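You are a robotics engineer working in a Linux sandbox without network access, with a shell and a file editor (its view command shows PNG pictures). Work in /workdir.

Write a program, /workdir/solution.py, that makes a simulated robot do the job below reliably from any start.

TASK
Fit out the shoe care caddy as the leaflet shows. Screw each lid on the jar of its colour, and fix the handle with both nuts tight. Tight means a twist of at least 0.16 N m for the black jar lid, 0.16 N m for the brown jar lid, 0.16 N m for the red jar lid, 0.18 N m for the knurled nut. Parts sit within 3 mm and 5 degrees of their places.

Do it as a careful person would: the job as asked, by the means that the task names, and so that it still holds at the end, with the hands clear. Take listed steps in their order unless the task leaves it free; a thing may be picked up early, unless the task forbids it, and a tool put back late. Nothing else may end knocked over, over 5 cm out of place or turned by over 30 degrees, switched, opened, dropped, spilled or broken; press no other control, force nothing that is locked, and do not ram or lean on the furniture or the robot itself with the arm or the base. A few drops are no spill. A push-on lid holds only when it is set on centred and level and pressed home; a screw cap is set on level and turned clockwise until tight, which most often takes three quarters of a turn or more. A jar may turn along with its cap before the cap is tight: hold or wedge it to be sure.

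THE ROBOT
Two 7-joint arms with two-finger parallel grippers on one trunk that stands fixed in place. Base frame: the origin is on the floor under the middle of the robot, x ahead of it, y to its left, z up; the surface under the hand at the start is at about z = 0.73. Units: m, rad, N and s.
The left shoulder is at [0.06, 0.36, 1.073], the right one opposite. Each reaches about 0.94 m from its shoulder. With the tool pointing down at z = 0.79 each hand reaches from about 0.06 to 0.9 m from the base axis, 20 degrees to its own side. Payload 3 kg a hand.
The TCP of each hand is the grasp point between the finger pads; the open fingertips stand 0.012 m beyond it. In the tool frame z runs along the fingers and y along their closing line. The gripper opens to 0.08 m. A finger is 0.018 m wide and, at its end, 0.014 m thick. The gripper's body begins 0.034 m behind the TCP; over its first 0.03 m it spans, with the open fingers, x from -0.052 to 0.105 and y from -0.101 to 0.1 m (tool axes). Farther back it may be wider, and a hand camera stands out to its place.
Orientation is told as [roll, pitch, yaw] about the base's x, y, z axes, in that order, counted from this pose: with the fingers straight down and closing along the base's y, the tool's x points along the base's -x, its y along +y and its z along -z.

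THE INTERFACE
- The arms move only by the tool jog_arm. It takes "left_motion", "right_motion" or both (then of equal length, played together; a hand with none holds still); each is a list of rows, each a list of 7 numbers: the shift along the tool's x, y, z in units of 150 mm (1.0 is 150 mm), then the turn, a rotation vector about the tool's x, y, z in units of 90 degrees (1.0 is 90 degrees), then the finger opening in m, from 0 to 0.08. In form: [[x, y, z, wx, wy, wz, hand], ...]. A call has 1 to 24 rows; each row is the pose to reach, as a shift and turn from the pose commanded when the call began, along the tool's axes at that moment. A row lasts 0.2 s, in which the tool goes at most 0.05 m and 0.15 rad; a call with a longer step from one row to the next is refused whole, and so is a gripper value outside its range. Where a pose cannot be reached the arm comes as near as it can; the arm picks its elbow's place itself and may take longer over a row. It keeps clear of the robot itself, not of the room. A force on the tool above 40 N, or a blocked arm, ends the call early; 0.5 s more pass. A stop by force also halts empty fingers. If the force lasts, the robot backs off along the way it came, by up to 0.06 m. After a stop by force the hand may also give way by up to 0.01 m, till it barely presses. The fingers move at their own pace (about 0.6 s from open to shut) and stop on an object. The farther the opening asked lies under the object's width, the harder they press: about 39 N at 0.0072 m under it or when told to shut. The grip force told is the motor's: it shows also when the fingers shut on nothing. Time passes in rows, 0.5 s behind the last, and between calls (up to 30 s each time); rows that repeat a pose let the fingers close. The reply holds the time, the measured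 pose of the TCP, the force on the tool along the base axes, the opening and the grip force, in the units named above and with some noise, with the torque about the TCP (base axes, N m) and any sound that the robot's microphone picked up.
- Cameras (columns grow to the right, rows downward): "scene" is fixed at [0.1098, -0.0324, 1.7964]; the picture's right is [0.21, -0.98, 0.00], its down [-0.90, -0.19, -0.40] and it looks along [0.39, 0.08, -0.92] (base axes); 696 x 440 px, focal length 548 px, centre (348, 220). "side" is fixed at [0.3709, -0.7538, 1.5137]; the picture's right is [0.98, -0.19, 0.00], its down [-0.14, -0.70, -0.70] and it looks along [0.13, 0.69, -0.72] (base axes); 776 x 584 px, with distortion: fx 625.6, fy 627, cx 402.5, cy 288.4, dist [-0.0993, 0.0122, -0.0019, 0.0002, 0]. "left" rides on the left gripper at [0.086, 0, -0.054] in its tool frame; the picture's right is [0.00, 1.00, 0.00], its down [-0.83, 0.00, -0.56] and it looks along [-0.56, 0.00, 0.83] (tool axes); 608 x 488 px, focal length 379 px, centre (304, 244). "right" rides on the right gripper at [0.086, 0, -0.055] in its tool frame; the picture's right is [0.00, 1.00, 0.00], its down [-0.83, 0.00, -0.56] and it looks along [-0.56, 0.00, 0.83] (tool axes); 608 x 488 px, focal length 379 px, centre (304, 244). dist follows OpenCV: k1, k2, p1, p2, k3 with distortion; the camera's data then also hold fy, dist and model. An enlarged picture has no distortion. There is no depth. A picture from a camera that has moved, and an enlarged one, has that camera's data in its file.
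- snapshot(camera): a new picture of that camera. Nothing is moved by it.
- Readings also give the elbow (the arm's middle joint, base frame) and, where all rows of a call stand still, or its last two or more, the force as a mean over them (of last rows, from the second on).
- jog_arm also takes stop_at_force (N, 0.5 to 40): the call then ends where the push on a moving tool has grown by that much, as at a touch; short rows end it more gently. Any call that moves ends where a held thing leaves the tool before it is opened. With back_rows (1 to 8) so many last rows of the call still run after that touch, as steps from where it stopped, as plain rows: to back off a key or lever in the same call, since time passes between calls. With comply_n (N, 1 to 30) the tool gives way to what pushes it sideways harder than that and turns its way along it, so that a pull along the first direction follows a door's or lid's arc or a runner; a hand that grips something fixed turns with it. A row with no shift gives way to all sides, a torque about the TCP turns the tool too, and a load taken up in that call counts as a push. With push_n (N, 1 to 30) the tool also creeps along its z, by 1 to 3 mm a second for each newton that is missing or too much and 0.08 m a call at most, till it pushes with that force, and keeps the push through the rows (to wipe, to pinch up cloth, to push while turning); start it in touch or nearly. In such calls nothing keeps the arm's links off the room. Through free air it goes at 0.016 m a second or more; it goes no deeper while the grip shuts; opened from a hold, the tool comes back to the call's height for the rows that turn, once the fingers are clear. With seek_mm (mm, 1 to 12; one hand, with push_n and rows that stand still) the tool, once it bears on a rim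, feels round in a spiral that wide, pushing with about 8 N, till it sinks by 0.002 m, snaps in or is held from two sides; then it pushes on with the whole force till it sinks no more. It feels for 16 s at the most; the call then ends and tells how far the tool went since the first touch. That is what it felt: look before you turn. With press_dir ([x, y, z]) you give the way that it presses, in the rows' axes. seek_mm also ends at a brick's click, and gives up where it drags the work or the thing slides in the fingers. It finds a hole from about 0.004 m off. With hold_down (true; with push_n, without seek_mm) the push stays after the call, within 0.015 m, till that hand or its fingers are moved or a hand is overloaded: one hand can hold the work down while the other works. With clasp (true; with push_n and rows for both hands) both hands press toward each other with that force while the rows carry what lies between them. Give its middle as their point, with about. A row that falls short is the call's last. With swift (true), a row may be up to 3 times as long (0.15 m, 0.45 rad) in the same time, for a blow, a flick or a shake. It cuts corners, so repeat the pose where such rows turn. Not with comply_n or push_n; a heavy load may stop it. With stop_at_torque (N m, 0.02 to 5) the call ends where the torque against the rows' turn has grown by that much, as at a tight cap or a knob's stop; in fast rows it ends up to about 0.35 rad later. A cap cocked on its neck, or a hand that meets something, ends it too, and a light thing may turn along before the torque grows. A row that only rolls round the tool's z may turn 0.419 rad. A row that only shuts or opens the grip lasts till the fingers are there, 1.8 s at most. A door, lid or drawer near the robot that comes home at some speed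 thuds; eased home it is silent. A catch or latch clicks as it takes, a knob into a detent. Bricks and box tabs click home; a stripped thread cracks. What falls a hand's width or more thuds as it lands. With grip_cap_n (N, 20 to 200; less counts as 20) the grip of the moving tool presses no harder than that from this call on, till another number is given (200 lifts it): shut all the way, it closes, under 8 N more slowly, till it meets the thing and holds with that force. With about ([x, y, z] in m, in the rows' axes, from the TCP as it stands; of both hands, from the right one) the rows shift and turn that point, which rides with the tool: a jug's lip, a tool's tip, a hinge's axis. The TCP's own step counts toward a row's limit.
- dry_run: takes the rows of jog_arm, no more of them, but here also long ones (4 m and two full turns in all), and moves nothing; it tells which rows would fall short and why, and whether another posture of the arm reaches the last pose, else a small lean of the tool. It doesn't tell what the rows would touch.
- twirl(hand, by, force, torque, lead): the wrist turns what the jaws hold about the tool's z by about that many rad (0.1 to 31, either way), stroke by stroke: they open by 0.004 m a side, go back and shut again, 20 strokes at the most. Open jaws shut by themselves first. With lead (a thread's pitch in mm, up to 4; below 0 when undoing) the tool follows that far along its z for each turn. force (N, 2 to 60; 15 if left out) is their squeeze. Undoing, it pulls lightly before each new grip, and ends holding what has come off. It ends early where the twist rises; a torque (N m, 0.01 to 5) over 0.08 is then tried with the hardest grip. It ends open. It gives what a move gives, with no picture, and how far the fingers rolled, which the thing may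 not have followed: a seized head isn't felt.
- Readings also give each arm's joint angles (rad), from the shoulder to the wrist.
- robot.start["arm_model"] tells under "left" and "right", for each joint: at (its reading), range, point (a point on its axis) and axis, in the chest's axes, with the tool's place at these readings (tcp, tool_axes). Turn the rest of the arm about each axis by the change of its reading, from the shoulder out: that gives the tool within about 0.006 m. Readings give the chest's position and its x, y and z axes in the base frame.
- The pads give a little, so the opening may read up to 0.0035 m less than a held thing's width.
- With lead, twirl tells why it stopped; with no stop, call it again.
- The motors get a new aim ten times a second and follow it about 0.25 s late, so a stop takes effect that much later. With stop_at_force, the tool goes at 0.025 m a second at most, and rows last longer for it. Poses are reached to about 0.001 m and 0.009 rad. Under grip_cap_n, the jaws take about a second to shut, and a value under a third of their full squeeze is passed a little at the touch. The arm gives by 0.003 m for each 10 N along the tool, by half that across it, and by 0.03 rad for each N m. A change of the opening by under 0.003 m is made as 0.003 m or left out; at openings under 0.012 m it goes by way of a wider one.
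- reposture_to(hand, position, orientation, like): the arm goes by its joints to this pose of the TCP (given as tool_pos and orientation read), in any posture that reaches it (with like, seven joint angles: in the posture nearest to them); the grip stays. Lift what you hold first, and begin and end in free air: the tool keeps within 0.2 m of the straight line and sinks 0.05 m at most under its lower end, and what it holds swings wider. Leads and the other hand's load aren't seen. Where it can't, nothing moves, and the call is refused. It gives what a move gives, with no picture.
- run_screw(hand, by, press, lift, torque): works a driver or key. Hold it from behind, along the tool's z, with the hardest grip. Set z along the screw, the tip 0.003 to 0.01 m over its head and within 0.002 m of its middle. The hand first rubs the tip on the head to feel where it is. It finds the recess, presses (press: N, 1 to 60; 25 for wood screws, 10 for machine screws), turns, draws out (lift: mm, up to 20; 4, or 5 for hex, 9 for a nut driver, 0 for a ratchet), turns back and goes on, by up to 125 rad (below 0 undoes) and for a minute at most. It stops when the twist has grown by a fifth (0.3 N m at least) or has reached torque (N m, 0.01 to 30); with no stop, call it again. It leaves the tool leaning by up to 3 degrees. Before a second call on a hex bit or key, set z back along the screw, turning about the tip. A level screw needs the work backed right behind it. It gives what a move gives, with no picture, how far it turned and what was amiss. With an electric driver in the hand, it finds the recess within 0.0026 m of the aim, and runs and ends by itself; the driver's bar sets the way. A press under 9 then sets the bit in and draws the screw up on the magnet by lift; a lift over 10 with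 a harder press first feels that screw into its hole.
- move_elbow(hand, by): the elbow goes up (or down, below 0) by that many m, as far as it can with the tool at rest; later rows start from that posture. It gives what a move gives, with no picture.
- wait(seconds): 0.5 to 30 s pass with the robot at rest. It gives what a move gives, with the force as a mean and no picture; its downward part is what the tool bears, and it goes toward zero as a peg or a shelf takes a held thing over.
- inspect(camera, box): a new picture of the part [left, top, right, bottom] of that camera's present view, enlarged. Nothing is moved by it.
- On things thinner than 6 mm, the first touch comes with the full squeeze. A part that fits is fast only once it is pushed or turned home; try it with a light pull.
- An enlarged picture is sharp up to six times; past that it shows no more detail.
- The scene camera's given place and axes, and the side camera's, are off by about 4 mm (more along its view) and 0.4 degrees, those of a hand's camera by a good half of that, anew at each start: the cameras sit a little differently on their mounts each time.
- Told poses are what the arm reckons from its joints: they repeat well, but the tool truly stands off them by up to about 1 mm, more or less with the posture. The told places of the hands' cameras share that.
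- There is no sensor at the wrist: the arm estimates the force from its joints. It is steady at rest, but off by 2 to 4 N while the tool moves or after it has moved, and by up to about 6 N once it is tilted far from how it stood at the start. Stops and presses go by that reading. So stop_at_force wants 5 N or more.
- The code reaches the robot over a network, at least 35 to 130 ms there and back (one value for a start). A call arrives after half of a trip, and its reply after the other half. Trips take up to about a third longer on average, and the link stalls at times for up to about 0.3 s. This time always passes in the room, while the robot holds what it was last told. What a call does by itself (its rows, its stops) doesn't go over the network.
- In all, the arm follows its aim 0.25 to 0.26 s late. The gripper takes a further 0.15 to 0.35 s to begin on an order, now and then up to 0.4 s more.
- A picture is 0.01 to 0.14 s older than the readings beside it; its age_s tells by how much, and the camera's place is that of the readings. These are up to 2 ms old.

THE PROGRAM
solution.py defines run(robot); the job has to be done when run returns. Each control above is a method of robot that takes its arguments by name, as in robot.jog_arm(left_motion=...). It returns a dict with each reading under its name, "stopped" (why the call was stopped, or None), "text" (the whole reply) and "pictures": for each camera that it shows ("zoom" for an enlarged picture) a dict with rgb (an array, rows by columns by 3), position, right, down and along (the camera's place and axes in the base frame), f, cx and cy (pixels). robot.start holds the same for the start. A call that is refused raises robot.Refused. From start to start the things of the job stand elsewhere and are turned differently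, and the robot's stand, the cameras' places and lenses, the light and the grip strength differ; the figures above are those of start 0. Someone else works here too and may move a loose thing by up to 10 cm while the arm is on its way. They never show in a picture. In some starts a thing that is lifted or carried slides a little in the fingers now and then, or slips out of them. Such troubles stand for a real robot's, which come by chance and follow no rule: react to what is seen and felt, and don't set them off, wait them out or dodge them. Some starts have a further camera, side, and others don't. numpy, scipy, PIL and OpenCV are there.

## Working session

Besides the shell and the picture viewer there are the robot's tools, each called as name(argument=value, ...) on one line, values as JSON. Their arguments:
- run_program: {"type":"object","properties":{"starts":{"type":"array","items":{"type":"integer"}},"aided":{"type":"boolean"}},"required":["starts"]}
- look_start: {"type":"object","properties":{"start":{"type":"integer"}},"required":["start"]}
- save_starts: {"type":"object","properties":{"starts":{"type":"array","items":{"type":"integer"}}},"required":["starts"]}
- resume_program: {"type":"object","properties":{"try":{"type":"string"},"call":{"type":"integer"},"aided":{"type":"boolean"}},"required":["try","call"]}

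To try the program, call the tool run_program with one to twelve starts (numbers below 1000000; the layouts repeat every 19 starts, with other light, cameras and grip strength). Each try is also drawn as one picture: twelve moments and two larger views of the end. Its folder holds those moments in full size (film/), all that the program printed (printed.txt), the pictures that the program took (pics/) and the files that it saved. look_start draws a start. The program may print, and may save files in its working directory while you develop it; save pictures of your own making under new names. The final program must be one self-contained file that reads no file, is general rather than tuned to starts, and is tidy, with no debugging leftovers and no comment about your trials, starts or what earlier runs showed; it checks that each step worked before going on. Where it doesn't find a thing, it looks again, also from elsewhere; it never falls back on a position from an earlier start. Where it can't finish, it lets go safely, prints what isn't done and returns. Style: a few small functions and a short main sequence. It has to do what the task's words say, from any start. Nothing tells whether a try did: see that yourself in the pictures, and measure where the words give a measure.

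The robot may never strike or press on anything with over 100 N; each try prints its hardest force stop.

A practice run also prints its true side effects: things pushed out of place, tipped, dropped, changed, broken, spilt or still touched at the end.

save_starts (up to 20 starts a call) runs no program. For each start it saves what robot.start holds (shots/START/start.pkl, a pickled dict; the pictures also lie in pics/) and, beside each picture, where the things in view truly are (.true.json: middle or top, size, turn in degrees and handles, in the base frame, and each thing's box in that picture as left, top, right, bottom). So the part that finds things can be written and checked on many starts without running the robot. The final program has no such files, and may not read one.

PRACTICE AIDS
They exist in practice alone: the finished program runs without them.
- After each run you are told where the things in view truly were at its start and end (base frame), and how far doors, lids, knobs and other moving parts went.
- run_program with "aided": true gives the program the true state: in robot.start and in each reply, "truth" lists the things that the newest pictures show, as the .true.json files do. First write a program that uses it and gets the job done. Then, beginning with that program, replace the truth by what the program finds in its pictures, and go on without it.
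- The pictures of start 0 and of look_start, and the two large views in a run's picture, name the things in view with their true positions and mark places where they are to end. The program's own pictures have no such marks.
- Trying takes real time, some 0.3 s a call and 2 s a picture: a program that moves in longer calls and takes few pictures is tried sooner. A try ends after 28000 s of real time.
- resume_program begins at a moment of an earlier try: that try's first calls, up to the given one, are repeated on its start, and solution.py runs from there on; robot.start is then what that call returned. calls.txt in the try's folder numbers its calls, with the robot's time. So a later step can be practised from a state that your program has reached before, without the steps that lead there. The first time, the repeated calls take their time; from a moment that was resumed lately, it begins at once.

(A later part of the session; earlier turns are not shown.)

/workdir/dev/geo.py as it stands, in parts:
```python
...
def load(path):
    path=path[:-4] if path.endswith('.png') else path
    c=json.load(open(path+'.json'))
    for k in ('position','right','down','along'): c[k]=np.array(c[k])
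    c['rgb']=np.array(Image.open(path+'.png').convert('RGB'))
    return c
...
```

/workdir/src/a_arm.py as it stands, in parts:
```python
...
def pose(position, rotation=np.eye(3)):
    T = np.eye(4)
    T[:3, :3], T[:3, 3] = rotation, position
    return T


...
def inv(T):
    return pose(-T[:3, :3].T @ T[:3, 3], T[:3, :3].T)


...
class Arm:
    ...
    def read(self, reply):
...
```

View /workdir/pics/a.png

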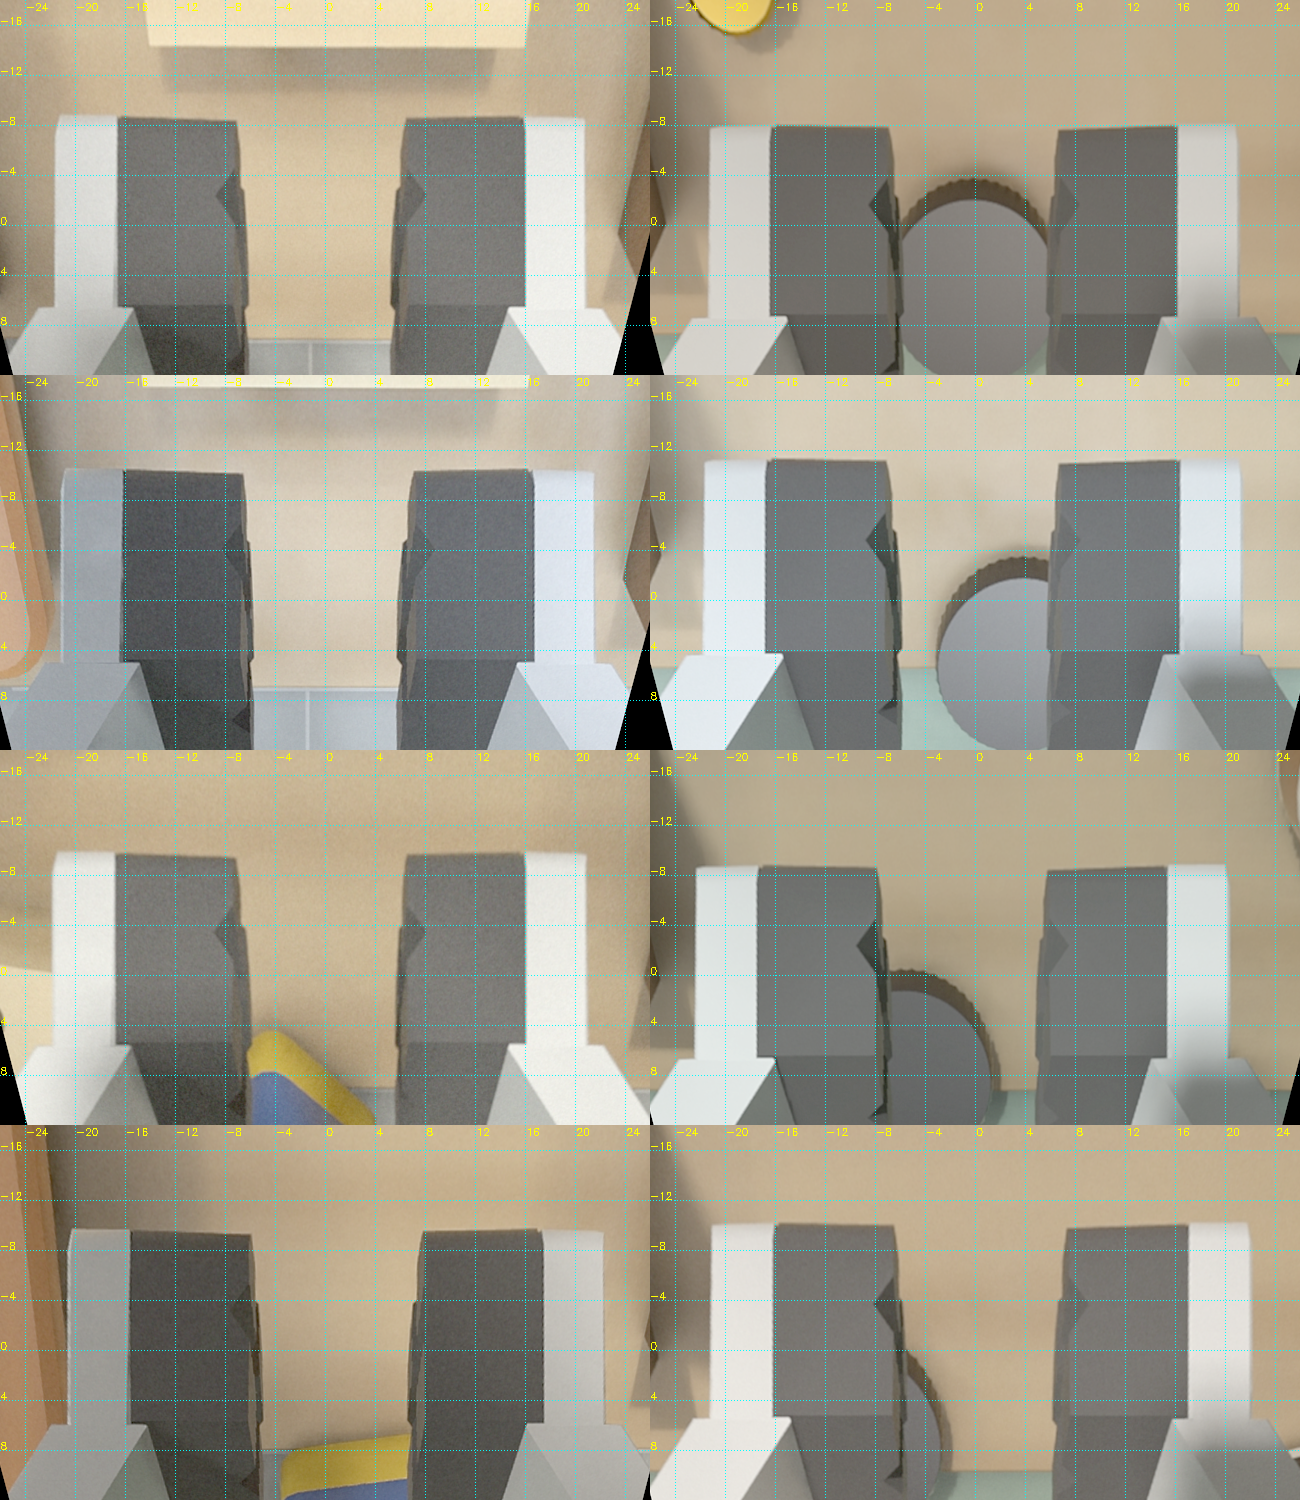

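View /workdir/pics/b.png

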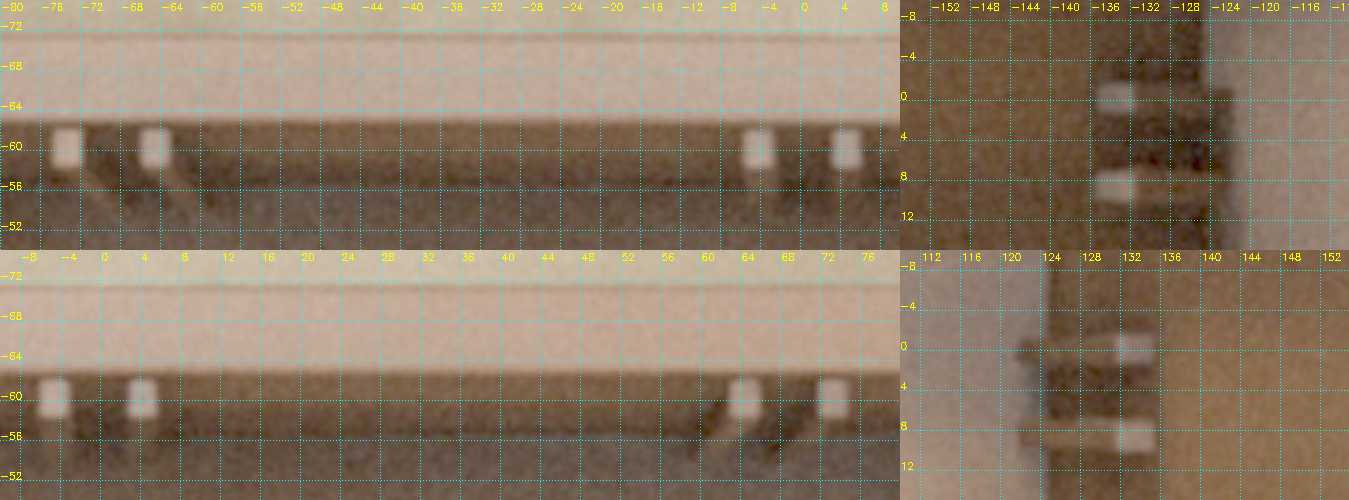

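```bash
cd /workdir/dev; cat > mount.py <<'EOF'
import pickle
exec(open('../src/a_arm.py').read())
np.set_printoptions(precision=2,suppress=True,linewidth=150)
for s in (0,1,5,10):
    log,truth=pickle.load(open(f'../runs/005_start{s}/cal.pkl','rb'))
    for side in ('right','left'):
        M=[]
        for l in log:
            if l[0]!=side: continue
            c=l[2]; C=inv(l[3])@pose(c['position'],np.stack([c['right'],c['down'],c['along']],1)); M.append(np.r_[C[:3,3],C[:3,2],C[:3,0]]*1000)
        M=np.array(M); print(s,side,M.mean(0),M.std(0))
print(M)
EOF
python3 mount.py
```

```text
0 right [  85.44   -0.2   -54.65 -562.79   -0.06  826.61    0.9  1000.01    0.69] [0.29 0.19 0.1  0.46 0.68 0.31 0.47 0.02 0.71]
0 left [  85.24    0.15  -55.21 -563.16    0.13  826.35    1.01 1000.      0.53] [0.46 0.39 0.12 0.89 0.45 0.6  0.69 0.02 0.53]
1 right [  85.68    0.13  -54.58 -561.95    0.14  827.17   -0.02 1000.     -0.18] [0.2  0.19 0.13 0.44 0.28 0.3  0.72 0.01 0.5 ]
1 left [  86.07   -0.03  -54.71 -562.29   -0.43  826.94   -0.25 1000.      0.34] [0.32 0.31 0.33 0.48 0.36 0.33 0.55 0.01 0.54]
5 right [  85.91   -0.25  -54.47 -563.3     0.01  826.27    0.09 1000.      0.03] [0.2  0.28 0.19 0.81 0.88 0.56 0.61 0.02 0.87]
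5 left [  85.72   -0.68  -55.1  -563.45    0.22  826.16    0.63 1000.01    0.14] [0.5  0.45 0.17 0.81 0.85 0.55 0.57 0.02 1.17]
10 right [  85.72    0.31  -54.51 -562.04    0.71  827.11    0.56 1000.01   -0.47] [0.24 0.25 0.12 0.64 0.68 0.43 0.55 0.03 0.68]
10 left [  86.35    0.18  -54.83 -562.02    0.67  827.12    0.68 1000.     -0.33] [0.44 0.49 0.31 0.45 0.5  0.3  0.42 0.01 0.73]
[[  86.49    0.2   -54.97 -561.95    0.6   827.23    0.7  1000.     -0.2 ]
 [  86.08   -0.26  -54.87 -561.5     0.7   827.42    0.53 1000.04   -0.4 ]
 [  86.38   -0.56  -55.1  -562.49   -0.52  826.7     0.57  999.99    1.1 ]
 [  86.22    1.2   -55.17 -562.36    0.59  826.93   -0.05 1000.03   -0.8 ]
 [  86.7     0.4   -54.9  -562.3     0.8   826.9     1.1  1000.     -0.2 ]
 [  86.5     0.1   -55.2  -562.5     0.6   826.9     1.2  1000.      0.1 ]
 [  86.29    0.5   -54.87 -561.05    0.4   827.82    0.8  1000.      0.1 ]
 [  86.7     0.5   -55.2  -562.5     0.5   826.7     1.1  1000.      0.1 ]
 [  86.54    0.26  -54.77 -561.51   -0.14  827.39    1.76 1000.01    1.48]
 [  85.88   -0.91  -55.04 -560.9     0.33  827.85    0.81 1000.      0.1 ]
 [  85.69   -0.71  -55.27 -562.45    0.23  826.93    0.51 1000.      0.1 ]
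 [  84.89   -0.21  -55.17 -562.25    0.24  827.03   -0.21 1000.     -0.5 ]
 [  86.58    0.4   -54.47 -562.08    1.2   827.08    0.51 1000.     -1.1 ]
 [  86.58    0.5   -54.47 -562.08    1.2   827.08    0.59 1000.     -1.05]
 [  86.58    0.5   -54.47 -562.08    1.2   827.08    0.59 1000.     -1.05]
 [  86.67    0.4   -54.41 -562.08    1.2   827.08    0.54 1000.     -0.96]
 [  86.67    0.4   -54.41 -562.08    1.2   827.08    0.59 1000.     -1.05]
 [  86.58    0.4   -54.47 -562.17    1.2   827.03    0.59 1000.     -1.05]
 [  86.58    0.4   -54.47 -562.08    1.2   827.08    0.59 1000.     -1.05]]
```

```bash
cd /workdir/dev; cat > mount2.py <<'EOF'
import pickle
exec(open('../src/a_arm.py').read())
np.set_printoptions(precision=2,suppress=True,linewidth=150)
for st in (10,5):
    log,truth=pickle.load(open(f'../runs/005_start{st}/cal.pkl','rb')); ld=truth[0]['centre']; x,y=ld[0]+.128,ld[1]
    for side,s in (('right',1),('left',-1)):
        L=[l for l in log if l[0]==side and l[1]=='caddy']; print(st,side)
        for l,(dx,dy,z,yaw,pitch) in zip(L,((-.05,0,1.0,0,0),(-.05,0,1.0,.7*s,0),(-.05,0,1.0,1.4*s,0),(-.05,0,1.0,-.7*s,0),(-.06,0,1.1,0,0),(-.03,0,.93,0,0),(-.03,-.1*s,.96,0,0),(-.03,.08*s,.96,0,0),(0.0,0,1.02,0,.5),(0,0,.93,1.57*s,0),(0,-.1*s,1.0,1.57*s,0),(0.03,0,1.0,3.14,0))):
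            c=l[2]; g=np.array([x+dx,y+dy,z]); tc=c['position']-l[3][:3,:3]@[.086,0,-.0547]
            print('  reading-goal',(l[3][:3,3]-g)*1000,' camtcp-goal',(tc-g)*1000,' camtcp-reading',(tc-l[3][:3,3])*1000,c['age_s'])
EOF
python3 mount2.py
```

```text
10 right
  reading-goal [ 0.4  0.  -0.4]  camtcp-goal [ 0.5  0.4 -0.6]  camtcp-reading [ 0.1  0.4 -0.2] 0.097
  reading-goal [-0.1  0.1  0. ]  camtcp-goal [-0.04  0.67 -0.07]  camtcp-reading [ 0.06  0.57 -0.07] 0.097
  reading-goal [ 0.  -0.3  0. ]  camtcp-goal [ 0.09  0.16 -0.27]  camtcp-reading [ 0.09  0.46 -0.27] 0.087
  reading-goal [0.1 0.1 0.1]  camtcp-goal [ 0.16  0.22 -0.24]  camtcp-reading [ 0.06  0.12 -0.34] 0.114
  reading-goal [-0.4 -0.1 -0.3]  camtcp-goal [ 0.22  0.24 -0.36]  camtcp-reading [ 0.62  0.34 -0.06] 0.091
  reading-goal [0.  0.1 0.2]  camtcp-goal [0.19 0.45 0.13]  camtcp-reading [ 0.19  0.35 -0.07] 0.116
  reading-goal [ 0.7  1.5 -0.3]  camtcp-goal [ 1.09  1.85 -0.27]  camtcp-reading [0.39 0.35 0.03] 0.096
  reading-goal [ 1.2 -0.3  0.2]  camtcp-goal [ 1.39 -0.15  0.13]  camtcp-reading [ 0.19  0.15 -0.07] 0.107
  reading-goal [-0.2  0.6 -0.2]  camtcp-goal [-0.14  0.89 -0.28]  camtcp-reading [ 0.06  0.29 -0.08] 0.112
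  reading-goal [-0.2  0.7 -0.2]  camtcp-goal [-0.18  1.39 -0.47]  camtcp-reading [ 0.02  0.69 -0.27] 0.101
  reading-goal [0.1 0.5 0.3]  camtcp-goal [ 0.12  1.1  -0.1 ]  camtcp-reading [ 0.02  0.6  -0.4 ] 0.09
  reading-goal [-0.4  0.5  0. ]  camtcp-goal [-1.16  0.81 -0.24]  camtcp-reading [-0.76  0.31 -0.24] 0.102
10 left
  reading-goal [0.3 0.9 0.4]  camtcp-goal [-0.19  1.1   0.67]  camtcp-reading [-0.49  0.2   0.27] 0.109
  reading-goal [0.4 1.2 0.1]  camtcp-goal [0.17 1.06 0.27]  camtcp-reading [-0.23 -0.14  0.17] 0.096
  reading-goal [ 0.1 -0.3  0.2]  camtcp-goal [-0.51 -0.02  0.6 ]  camtcp-reading [-0.61  0.28  0.4 ] 0.114
  reading-goal [0.5 0.1 0.2]  camtcp-goal [-0.44  0.87  0.67]  camtcp-reading [-0.94  0.77  0.47] 0.094
  reading-goal [ 0.   0.3 -0.2]  camtcp-goal [-0.7  0.7  0. ]  camtcp-reading [-0.7  0.4  0.2] 0.094
  reading-goal [0.1 0.  0.1]  camtcp-goal [-0.4  0.1  0.6]  camtcp-reading [-0.5  0.1  0.5] 0.12
  reading-goal [ 0.2 -0.1  0.1]  camtcp-goal [-0.09  0.4   0.27]  camtcp-reading [-0.29  0.5   0.17] 0.102
  reading-goal [ 0.1 -0.3  0. ]  camtcp-goal [-0.6  0.2  0.5]  camtcp-reading [-0.7  0.5  0.5] 0.113
  reading-goal [ 0.  -0.2  0.3]  camtcp-goal [-0.44  0.06  0.62]  camtcp-reading [-0.44  0.26  0.32] 0.12
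  reading-goal [0.1 0.2 0. ]  camtcp-goal [-0.81  0.08  0.34]  camtcp-reading [-0.91 -0.12  0.34] 0.106
  reading-goal [-0.2  0.6  0. ]  camtcp-goal [-0.91  0.29  0.57]  camtcp-reading [-0.71 -0.31  0.57] 0.112
  reading-goal [-0.3  0.1  0.2]  camtcp-goal [-1.41  0.31  0.67]  camtcp-reading [-1.11  0.21  0.47] 0.094
5 right
  reading-goal [0.1 0.3 0.2]  camtcp-goal [0.5 0.1 0. ]  camtcp-reading [ 0.4 -0.2 -0.2] 0.099
  reading-goal [-0.   0.4  0.3]  camtcp-goal [-0.12  0.45  0.1 ]  camtcp-reading [-0.12  0.05 -0.2 ] 0.078
  reading-goal [-0.4  0.2  0. ]  camtcp-goal [-0.44  0.03 -0.17]  camtcp-reading [-0.04 -0.17 -0.17] 0.077
  reading-goal [-0.4  0.   0. ]  camtcp-goal [-0.35 -0.52 -0.3 ]  camtcp-reading [ 0.05 -0.52 -0.3 ] 0.094
  reading-goal [ 0.   0.2 -0.1]  camtcp-goal [-0.22 -0.2  -0.24]  camtcp-reading [-0.22 -0.4  -0.14] 0.073
  reading-goal [-0.3  0.4  0.5]  camtcp-goal [-0.19 -0.02  0.57]  camtcp-reading [ 0.11 -0.42  0.07] 0.091
  reading-goal [-0.4  0.1 -0.2]  camtcp-goal [-0.39 -0.29 -0.23]  camtcp-reading [ 0.01 -0.39 -0.03] 0.096
  reading-goal [ 0.  -0.1  0.1]  camtcp-goal [ 0.11 -0.29  0.17]  camtcp-reading [ 0.11 -0.19  0.07] 0.082
  reading-goal [0.2 0.2 0.1]  camtcp-goal [ 0.04 -0.15 -0.39]  camtcp-reading [-0.16 -0.35 -0.49] 0.068
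  reading-goal [0.3 0.  0. ]  camtcp-goal [0.08 0.1  0.  ]  camtcp-reading [-0.22  0.1   0.  ] 0.086
  reading-goal [ 0.  -0.1  0.1]  camtcp-goal [-0.32  0.1   0.  ]  camtcp-reading [-0.32  0.2  -0.1 ] 0.083
  reading-goal [-0.3 -0.2 -0.1]  camtcp-goal [-1.   -0.53 -0.1 ]  camtcp-reading [-0.7  -0.33  0.  ] 0.067
5 left
  reading-goal [ 0.1 -0.1 -0.2]  camtcp-goal [ 0.2  -0.83  0.3 ]  camtcp-reading [ 0.1  -0.73  0.5 ] 0.085
  reading-goal [-0.1 -0.4 -0.2]  camtcp-goal [ 0.22 -1.55  0.4 ]  camtcp-reading [ 0.32 -1.15  0.6 ] 0.098
  reading-goal [-0.1  0.  -0.1]  camtcp-goal [-0.26 -1.4   0.6 ]  camtcp-reading [-0.16 -1.4   0.7 ] 0.086
  reading-goal [ 0.2 -0.1  0. ]  camtcp-goal [ 0.21 -0.64  0.74]  camtcp-reading [ 0.01 -0.54  0.74] 0.084
  reading-goal [-0.1 -0.1  0.1]  camtcp-goal [ 0.31 -0.86  0.47]  camtcp-reading [ 0.41 -0.76  0.37] 0.086
  reading-goal [0.2 0.1 0.1]  camtcp-goal [ 0.41 -0.86  0.67]  camtcp-reading [ 0.21 -0.96  0.57] 0.093
  reading-goal [ 0.   0.1 -0.1]  camtcp-goal [ 0.2  -0.63  0.4 ]  camtcp-reading [ 0.2  -0.73  0.5 ] 0.078
  reading-goal [0.3 0.9 0. ]  camtcp-goal [0.6  0.07 0.4 ]  camtcp-reading [ 0.3  -0.83  0.4 ] 0.095
  reading-goal [ 0.1 -0.3  0.4]  camtcp-goal [ 0.21 -0.94  0.41]  camtcp-reading [ 0.11 -0.64  0.01] 0.073
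  reading-goal [ 0.2  0.  -0.2]  camtcp-goal [-0.07 -0.9   0.3 ]  camtcp-reading [-0.27 -0.9   0.5 ] 0.091
  reading-goal [-0.2  0.2 -0.2]  camtcp-goal [-0.27 -1.1   0.1 ]  camtcp-reading [-0.07 -1.3   0.3 ] 0.076
  reading-goal [ 0.1  0.1 -0.5]  camtcp-goal [-0.46 -0.72 -0.04]  camtcp-reading [-0.56 -0.82  0.46] 0.073
```

```bash
cd /workdir && ls -la . src dev runs && cat src/a_arm.py && cat dev/tail_cal.py
```

```text
.:
total 68
drwxr-xr-x  8 agent agent  4096 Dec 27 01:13 .
drwxr-xr-x 22 root  root   4096 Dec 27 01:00 ..
drwxr-xr-x  2 agent agent  4096 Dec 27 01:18 dev
drwxr-xr-x  2 agent agent  4096 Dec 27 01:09 pics
drwxr-xr-x  9 agent agent  4096 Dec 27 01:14 runs
drwxr-xr-x 21 agent agent  4096 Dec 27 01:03 shots
-rw-r--r--  1 agent agent  7892 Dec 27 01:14 solution.py
drwxr-xr-x  2 agent agent  4096 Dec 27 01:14 src
drwxr-xr-x  3 agent agent  4096 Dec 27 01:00 start0
-rw-r--r--  1 agent agent 26882 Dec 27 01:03 truth_all.txt

dev:
total 68
drwxr-xr-x 2 agent agent 4096 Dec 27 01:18 .
drwxr-xr-x 8 agent agent 4096 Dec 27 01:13 ..
-rw-r--r-- 1 agent agent 4017 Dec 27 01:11 ba.py
-rw-r--r-- 1 agent agent 1621 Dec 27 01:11 ba_caddy.py
-rw-r--r-- 1 agent agent  982 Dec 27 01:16 ba_caddy2.py
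-rw-r--r-- 1 agent agent  917 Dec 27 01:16 ba_caddy3.py
-rw-r--r-- 1 agent agent  805 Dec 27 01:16 e_cal.pkl
-rw-r--r-- 1 agent agent  176 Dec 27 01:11 e_right0.npy
-rw-r--r-- 1 agent agent 1839 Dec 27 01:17 fing.py
-rw-r--r-- 1 agent agent  858 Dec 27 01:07 geo.py
-rw-r--r-- 1 agent agent  791 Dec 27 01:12 grid.py
-rw-r--r-- 1 agent agent 1815 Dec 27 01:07 lib0.py
-rw-r--r-- 1 agent agent  518 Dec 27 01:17 mount.py
-rw-r--r-- 1 agent agent  873 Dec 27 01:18 mount2.py
-rw-r--r-- 1 agent agent  650 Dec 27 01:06 sheet.py
-rw-r--r-- 1 agent agent 1076 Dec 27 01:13 t_ik.py
-rw-r--r-- 1 agent agent 2125 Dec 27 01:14 tail_cal.py

runs:
total 36
drwxr-xr-x 9 agent agent 4096 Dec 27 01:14 .
drwxr-xr-x 8 agent agent 4096 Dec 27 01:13 ..
drwxr-xr-x 4 agent agent 4096 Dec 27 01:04 002_start0
drwxr-xr-x 4 agent agent 4096 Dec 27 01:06 003_start0
drwxr-xr-x 4 agent agent 4096 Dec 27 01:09 004_start0
drwxr-xr-x 4 agent agent 4096 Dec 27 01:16 005_start0
drwxr-xr-x 4 agent agent 4096 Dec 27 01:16 005_start1
drwxr-xr-x 4 agent agent 4096 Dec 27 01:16 005_start10
drwxr-xr-x 4 agent agent 4096 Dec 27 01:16 005_start5

src:
total 16
drwxr-xr-x 2 agent agent 4096 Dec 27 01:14 .
drwxr-xr-x 8 agent agent 4096 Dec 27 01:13 ..
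-rw-r--r-- 1 agent agent 5767 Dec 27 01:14 a_arm.py
import cv2
import numpy as np
from scipy.optimize import least_squares
from scipy.spatial.transform import Rotation

UP = np.array([0.0, 0.0, 1.0])
DOWN = np.diag([-1.0, 1.0, -1.0])


class Trouble(Exception):
    """A step did not work out."""


def turn(vector):
    return cv2.Rodrigues(np.asarray(vector, float))[0]


def turn_of(matrix):
    return Rotation.from_matrix(matrix).as_rotvec()


def unit(v):
    return v / np.maximum(np.linalg.norm(v, axis=-1, keepdims=True), 1e-12)


def pose(position, rotation=np.eye(3)):
    T = np.eye(4)
    T[:3, :3], T[:3, 3] = rotation, position
    return T


def place(T, points):
    return np.asarray(points, float) @ T[:3, :3].T + T[:3, 3]


def inv(T):
    return pose(-T[:3, :3].T @ T[:3, 3], T[:3, :3].T)


def moved(T, shift):
    return pose(T[:3, 3] + shift, T[:3, :3])


def downward(yaw, pitch=0.0):
    """Tool axes with the fingers down; pitch turns the camera's view towards the vertical."""
    return turn(UP * yaw) @ turn([0, pitch, 0]) @ DOWN


class Arm:
    def __init__(self, robot, side):
        self.robot, self.side = robot, side
        model = robot.start["arm_model"][side]
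        chest = pose(robot.start["chest position"], np.array(robot.start["chest axes"]).T)
        self.q0, self.range = np.array(model["at"]), np.array(model["range"])
        self.points = place(chest, model["point"])
        self.axes = unit(np.array(model["axis"]) @ chest[:3, :3].T)
        self.tool0 = chest @ pose(model["tcp"], np.array(model["tool_axes"]).T)
        self.sign = np.sign(self.axes[0, 2])
        self.jaws = 0.08
        self.read(robot.start)

    def read(self, reply):
        self.reply = reply
        angles = Rotation.from_euler("xyz", reply[self.side + "_orientation"])
        self.T = pose(reply[self.side + "_tool_pos"], angles.as_matrix() @ DOWN)
        self.q = np.array(reply[self.side + "_joint angles"])
        self.opening = reply[self.side + "_opening"]
        self.force = np.array(reply[self.side + "_force"])
        self.torque = np.array(reply[self.side + "_wrist_torque"])
        return reply

    def chain(self, q):
        T, points, axes = np.eye(4), [], []
        for point, axis, angle in zip(self.points, self.axes, q - self.q0):
            points.append(place(T, point))
            axes.append(T[:3, :3] @ axis)
            R = turn(axis * angle)
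            T = T @ pose(point - R @ point, R)
        return T @ self.tool0, np.array(points), np.array(axes)

    def posture(self, goal):
        """Joint angles for a tool pose and how awkward they are (inf: out of reach).

        The elbow stays up; where the arm has to fold too far, it swings to the robot's right."""
        offset = goal[:3, 3] - self.points[0]
        bearing = np.arctan2(offset[1], offset[0])
        yaw = np.arctan2(-goal[0, 1], goal[1, 1])
        low, high = self.range[:, 0] + 0.12, self.range[:, 1] - 0.12
        low[3], high[3] = 0.6, self.range[3, 1] - 0.03
        roll = (self.sign * (bearing - yaw) - low[6] + 0.28) % (2 * np.pi) + low[6] - 0.28
        near = np.clip((0.32 - np.hypot(*offset[:2])) / 0.1, 0, 1)
        rest = np.array([self.sign * bearing, 0.0, 0.0, 2.2, 0.0, 1.0, roll])
        rest += near * np.array([0.6 * self.sign, -0.9, -0.8 * self.sign, 0.5, -0.6 * self.sign, 0, 0])
        weight = np.array([0.3, 0.02, 1.0, 0.02, 0.5, 0.02, 0.02])

        def misses(q):
            T = self.chain(q)[0]
            return np.r_[300 * (T[:3, 3] - goal[:3, 3]), 100 * turn_of(T[:3, :3] @ goal[:3, :3].T), weight * (q - rest)]

        def slopes(q):
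            T, points, axes = self.chain(q)
            return np.vstack([300 * np.cross(axes, T[:3, 3] - points).T, 100 * axes.T, np.diag(weight)])

        fit = least_squares(misses, np.clip(rest, low + 0.01, high - 0.01), slopes, bounds=(low, high), max_nfev=60)
        if np.linalg.norm(fit.fun[:6]) > 0.3:
            return fit.x, np.inf
        room = np.minimum(fit.x - low, high - fit.x)
        return fit.x, np.linalg.norm(fit.fun[6:]) + np.sum(np.clip(0.25 - room, 0, None)) + near

    def jog(self, goals, jaws=None, step=0.04, angle=0.14, rest=0, **options):
        """Straight moves through the given tool poses; returns why the arm stopped, if it did."""
        self.jaws = self.jaws if jaws is None else jaws
        path = [self.T]
        for goal in np.reshape(goals, (-1, 4, 4)):
            start = path[-1]
            shift, swing = goal[:3, 3] - start[:3, 3], turn_of(goal[:3, :3] @ start[:3, :3].T)
            count = int(np.ceil(max(np.linalg.norm(shift) / step, np.linalg.norm(swing) / angle, 1)))
            path += [pose(start[:3, 3] + shift * s, turn(swing * s) @ start[:3, :3]) for s in np.arange(1, count + 1) / count]
        path += [path[-1]] * rest
        for first in range(0, len(path) - 1, 24):
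            rows = [inv(path[first]) @ T for T in path[first + 1:first + 25]]
            rows = [[*(T[:3, 3] / 0.15).tolist(), *(turn_of(T[:3, :3]) / (np.pi / 2)).tolist(), float(self.jaws)] for T in rows]
            self.read(self.robot.jog_arm(**{self.side + "_motion": rows}, **options))
            if self.reply["stopped"]:
                break
        return self.reply["stopped"]

    def wait(self, seconds=0.5):
        self.read(self.robot.wait(seconds=seconds))

    def swing(self, goal):
        """Go to a pose in free air by the joints, ending in the planned posture."""
        q, cost = self.posture(goal)
        if not np.isfinite(cost):
            raise Trouble(f"the {self.side} hand cannot reach {goal[:3, 3].round(3)}")
        angles = Rotation.from_matrix(goal[:3, :3] @ DOWN).as_euler("xyz")
        self.read(self.robot.reposture_to(hand=self.side, position=goal[:3, 3].tolist(), orientation=angles.tolist(), like=q.tolist()))
def proj(c, P):
    d = np.array(P)-c['position']; z = d@c['along']
    return np.array([c['cx']+c['f']*(d@c['right'])/z, c['cy']+c['f']*(d@c['down'])/z])
def zoom(robot, cam, c, P, half):
    u,v = proj(c,P); z=(np.array(P)-c['position'])@c['along']; h=half*c['f']/z
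    H,W=c['rgb'].shape[:2]; hv=h*H/W
    return robot.inspect(camera=cam, box=[max(0,u-h),max(0,v-hv),min(W,u+h),min(H,v+hv)])
CAM=np.array([0.086,0,-0.054]); ALONG=np.array([-0.5628,0,0.8266])
def run(robot):
    import pickle
    log=[]
    L, R = Arm(robot,'left'), Arm(robot,'right')
    ld = [t for t in robot.start['truth'] if t['name']=='long divider'][0]['centre']
    x,y = ld[0]+0.128,ld[1]
    def snap(A,tag,box=None):
        r=robot.inspect(camera=A.side,box=box) if box else robot.snapshot(camera=A.side)
        c=r['pictures']['zoom' if box else A.side]
        log.append((A.side,tag,{k:v for k,v in c.items()},A.T.copy(),A.q.copy(),A.opening)); return c
    def sw(A,T):
        t=A.reply['clock']; A.swing(T); print(A.side,'swing',round(A.reply['clock']-t,1),(A.T[:3,3]-T[:3,3]).round(4),(A.q-A.posture(T)[0]).round(2),A.reply['stopped']); A.wait(0.8); print('   ',(A.T[:3,3]-T[:3,3]).round(4), turn_of(A.T[:3,:3]@T[:3,:3].T).round(4))
    sw(L,pose([0.45,0.33,1.1],downward(0)))
    for A,s in ((R,1),(L,-1)):
        for dx,dy,z,yaw,pitch in ((-.05,0,1.0,0,0),(-.05,0,1.0,.7*s,0),(-.05,0,1.0,1.4*s,0),(-.05,0,1.0,-.7*s,0),(-.06,0,1.1,0,0),(-.03,0,.93,0,0),(-.03,-.1*s,.96,0,0),(-.03,.08*s,.96,0,0),(0.0,0,1.02,0,.5),(0,0,.93,1.57*s,0),(0,-.1*s,1.0,1.57*s,0),(0.03,0,1.0,3.14,0)):
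            sw(A,pose([x+dx,y+dy,z],downward(yaw,pitch))); snap(A,'caddy')
        print(A.reply['text'])
        sw(A,pose([x-0.02,y-s*0.25,1.0],downward(0,0.597)))
        for op in (0.08,0.04,0.014):
            A.jog(A.T,jaws=op,rest=6); snap(A,'fingers')
            if op<0.05: snap(A,'fingers',[184,295,424,488])
            else: snap(A,'fingers',[30,320,210,465]); snap(A,'fingers',[398,320,578,465])
        A.jog(A.T,jaws=0.08)
        sw(A,pose([0.45,-s*0.36,1.1],downward(0)))
    pickle.dump((log,robot.start['truth']),open('cal.pkl','wb'))
```

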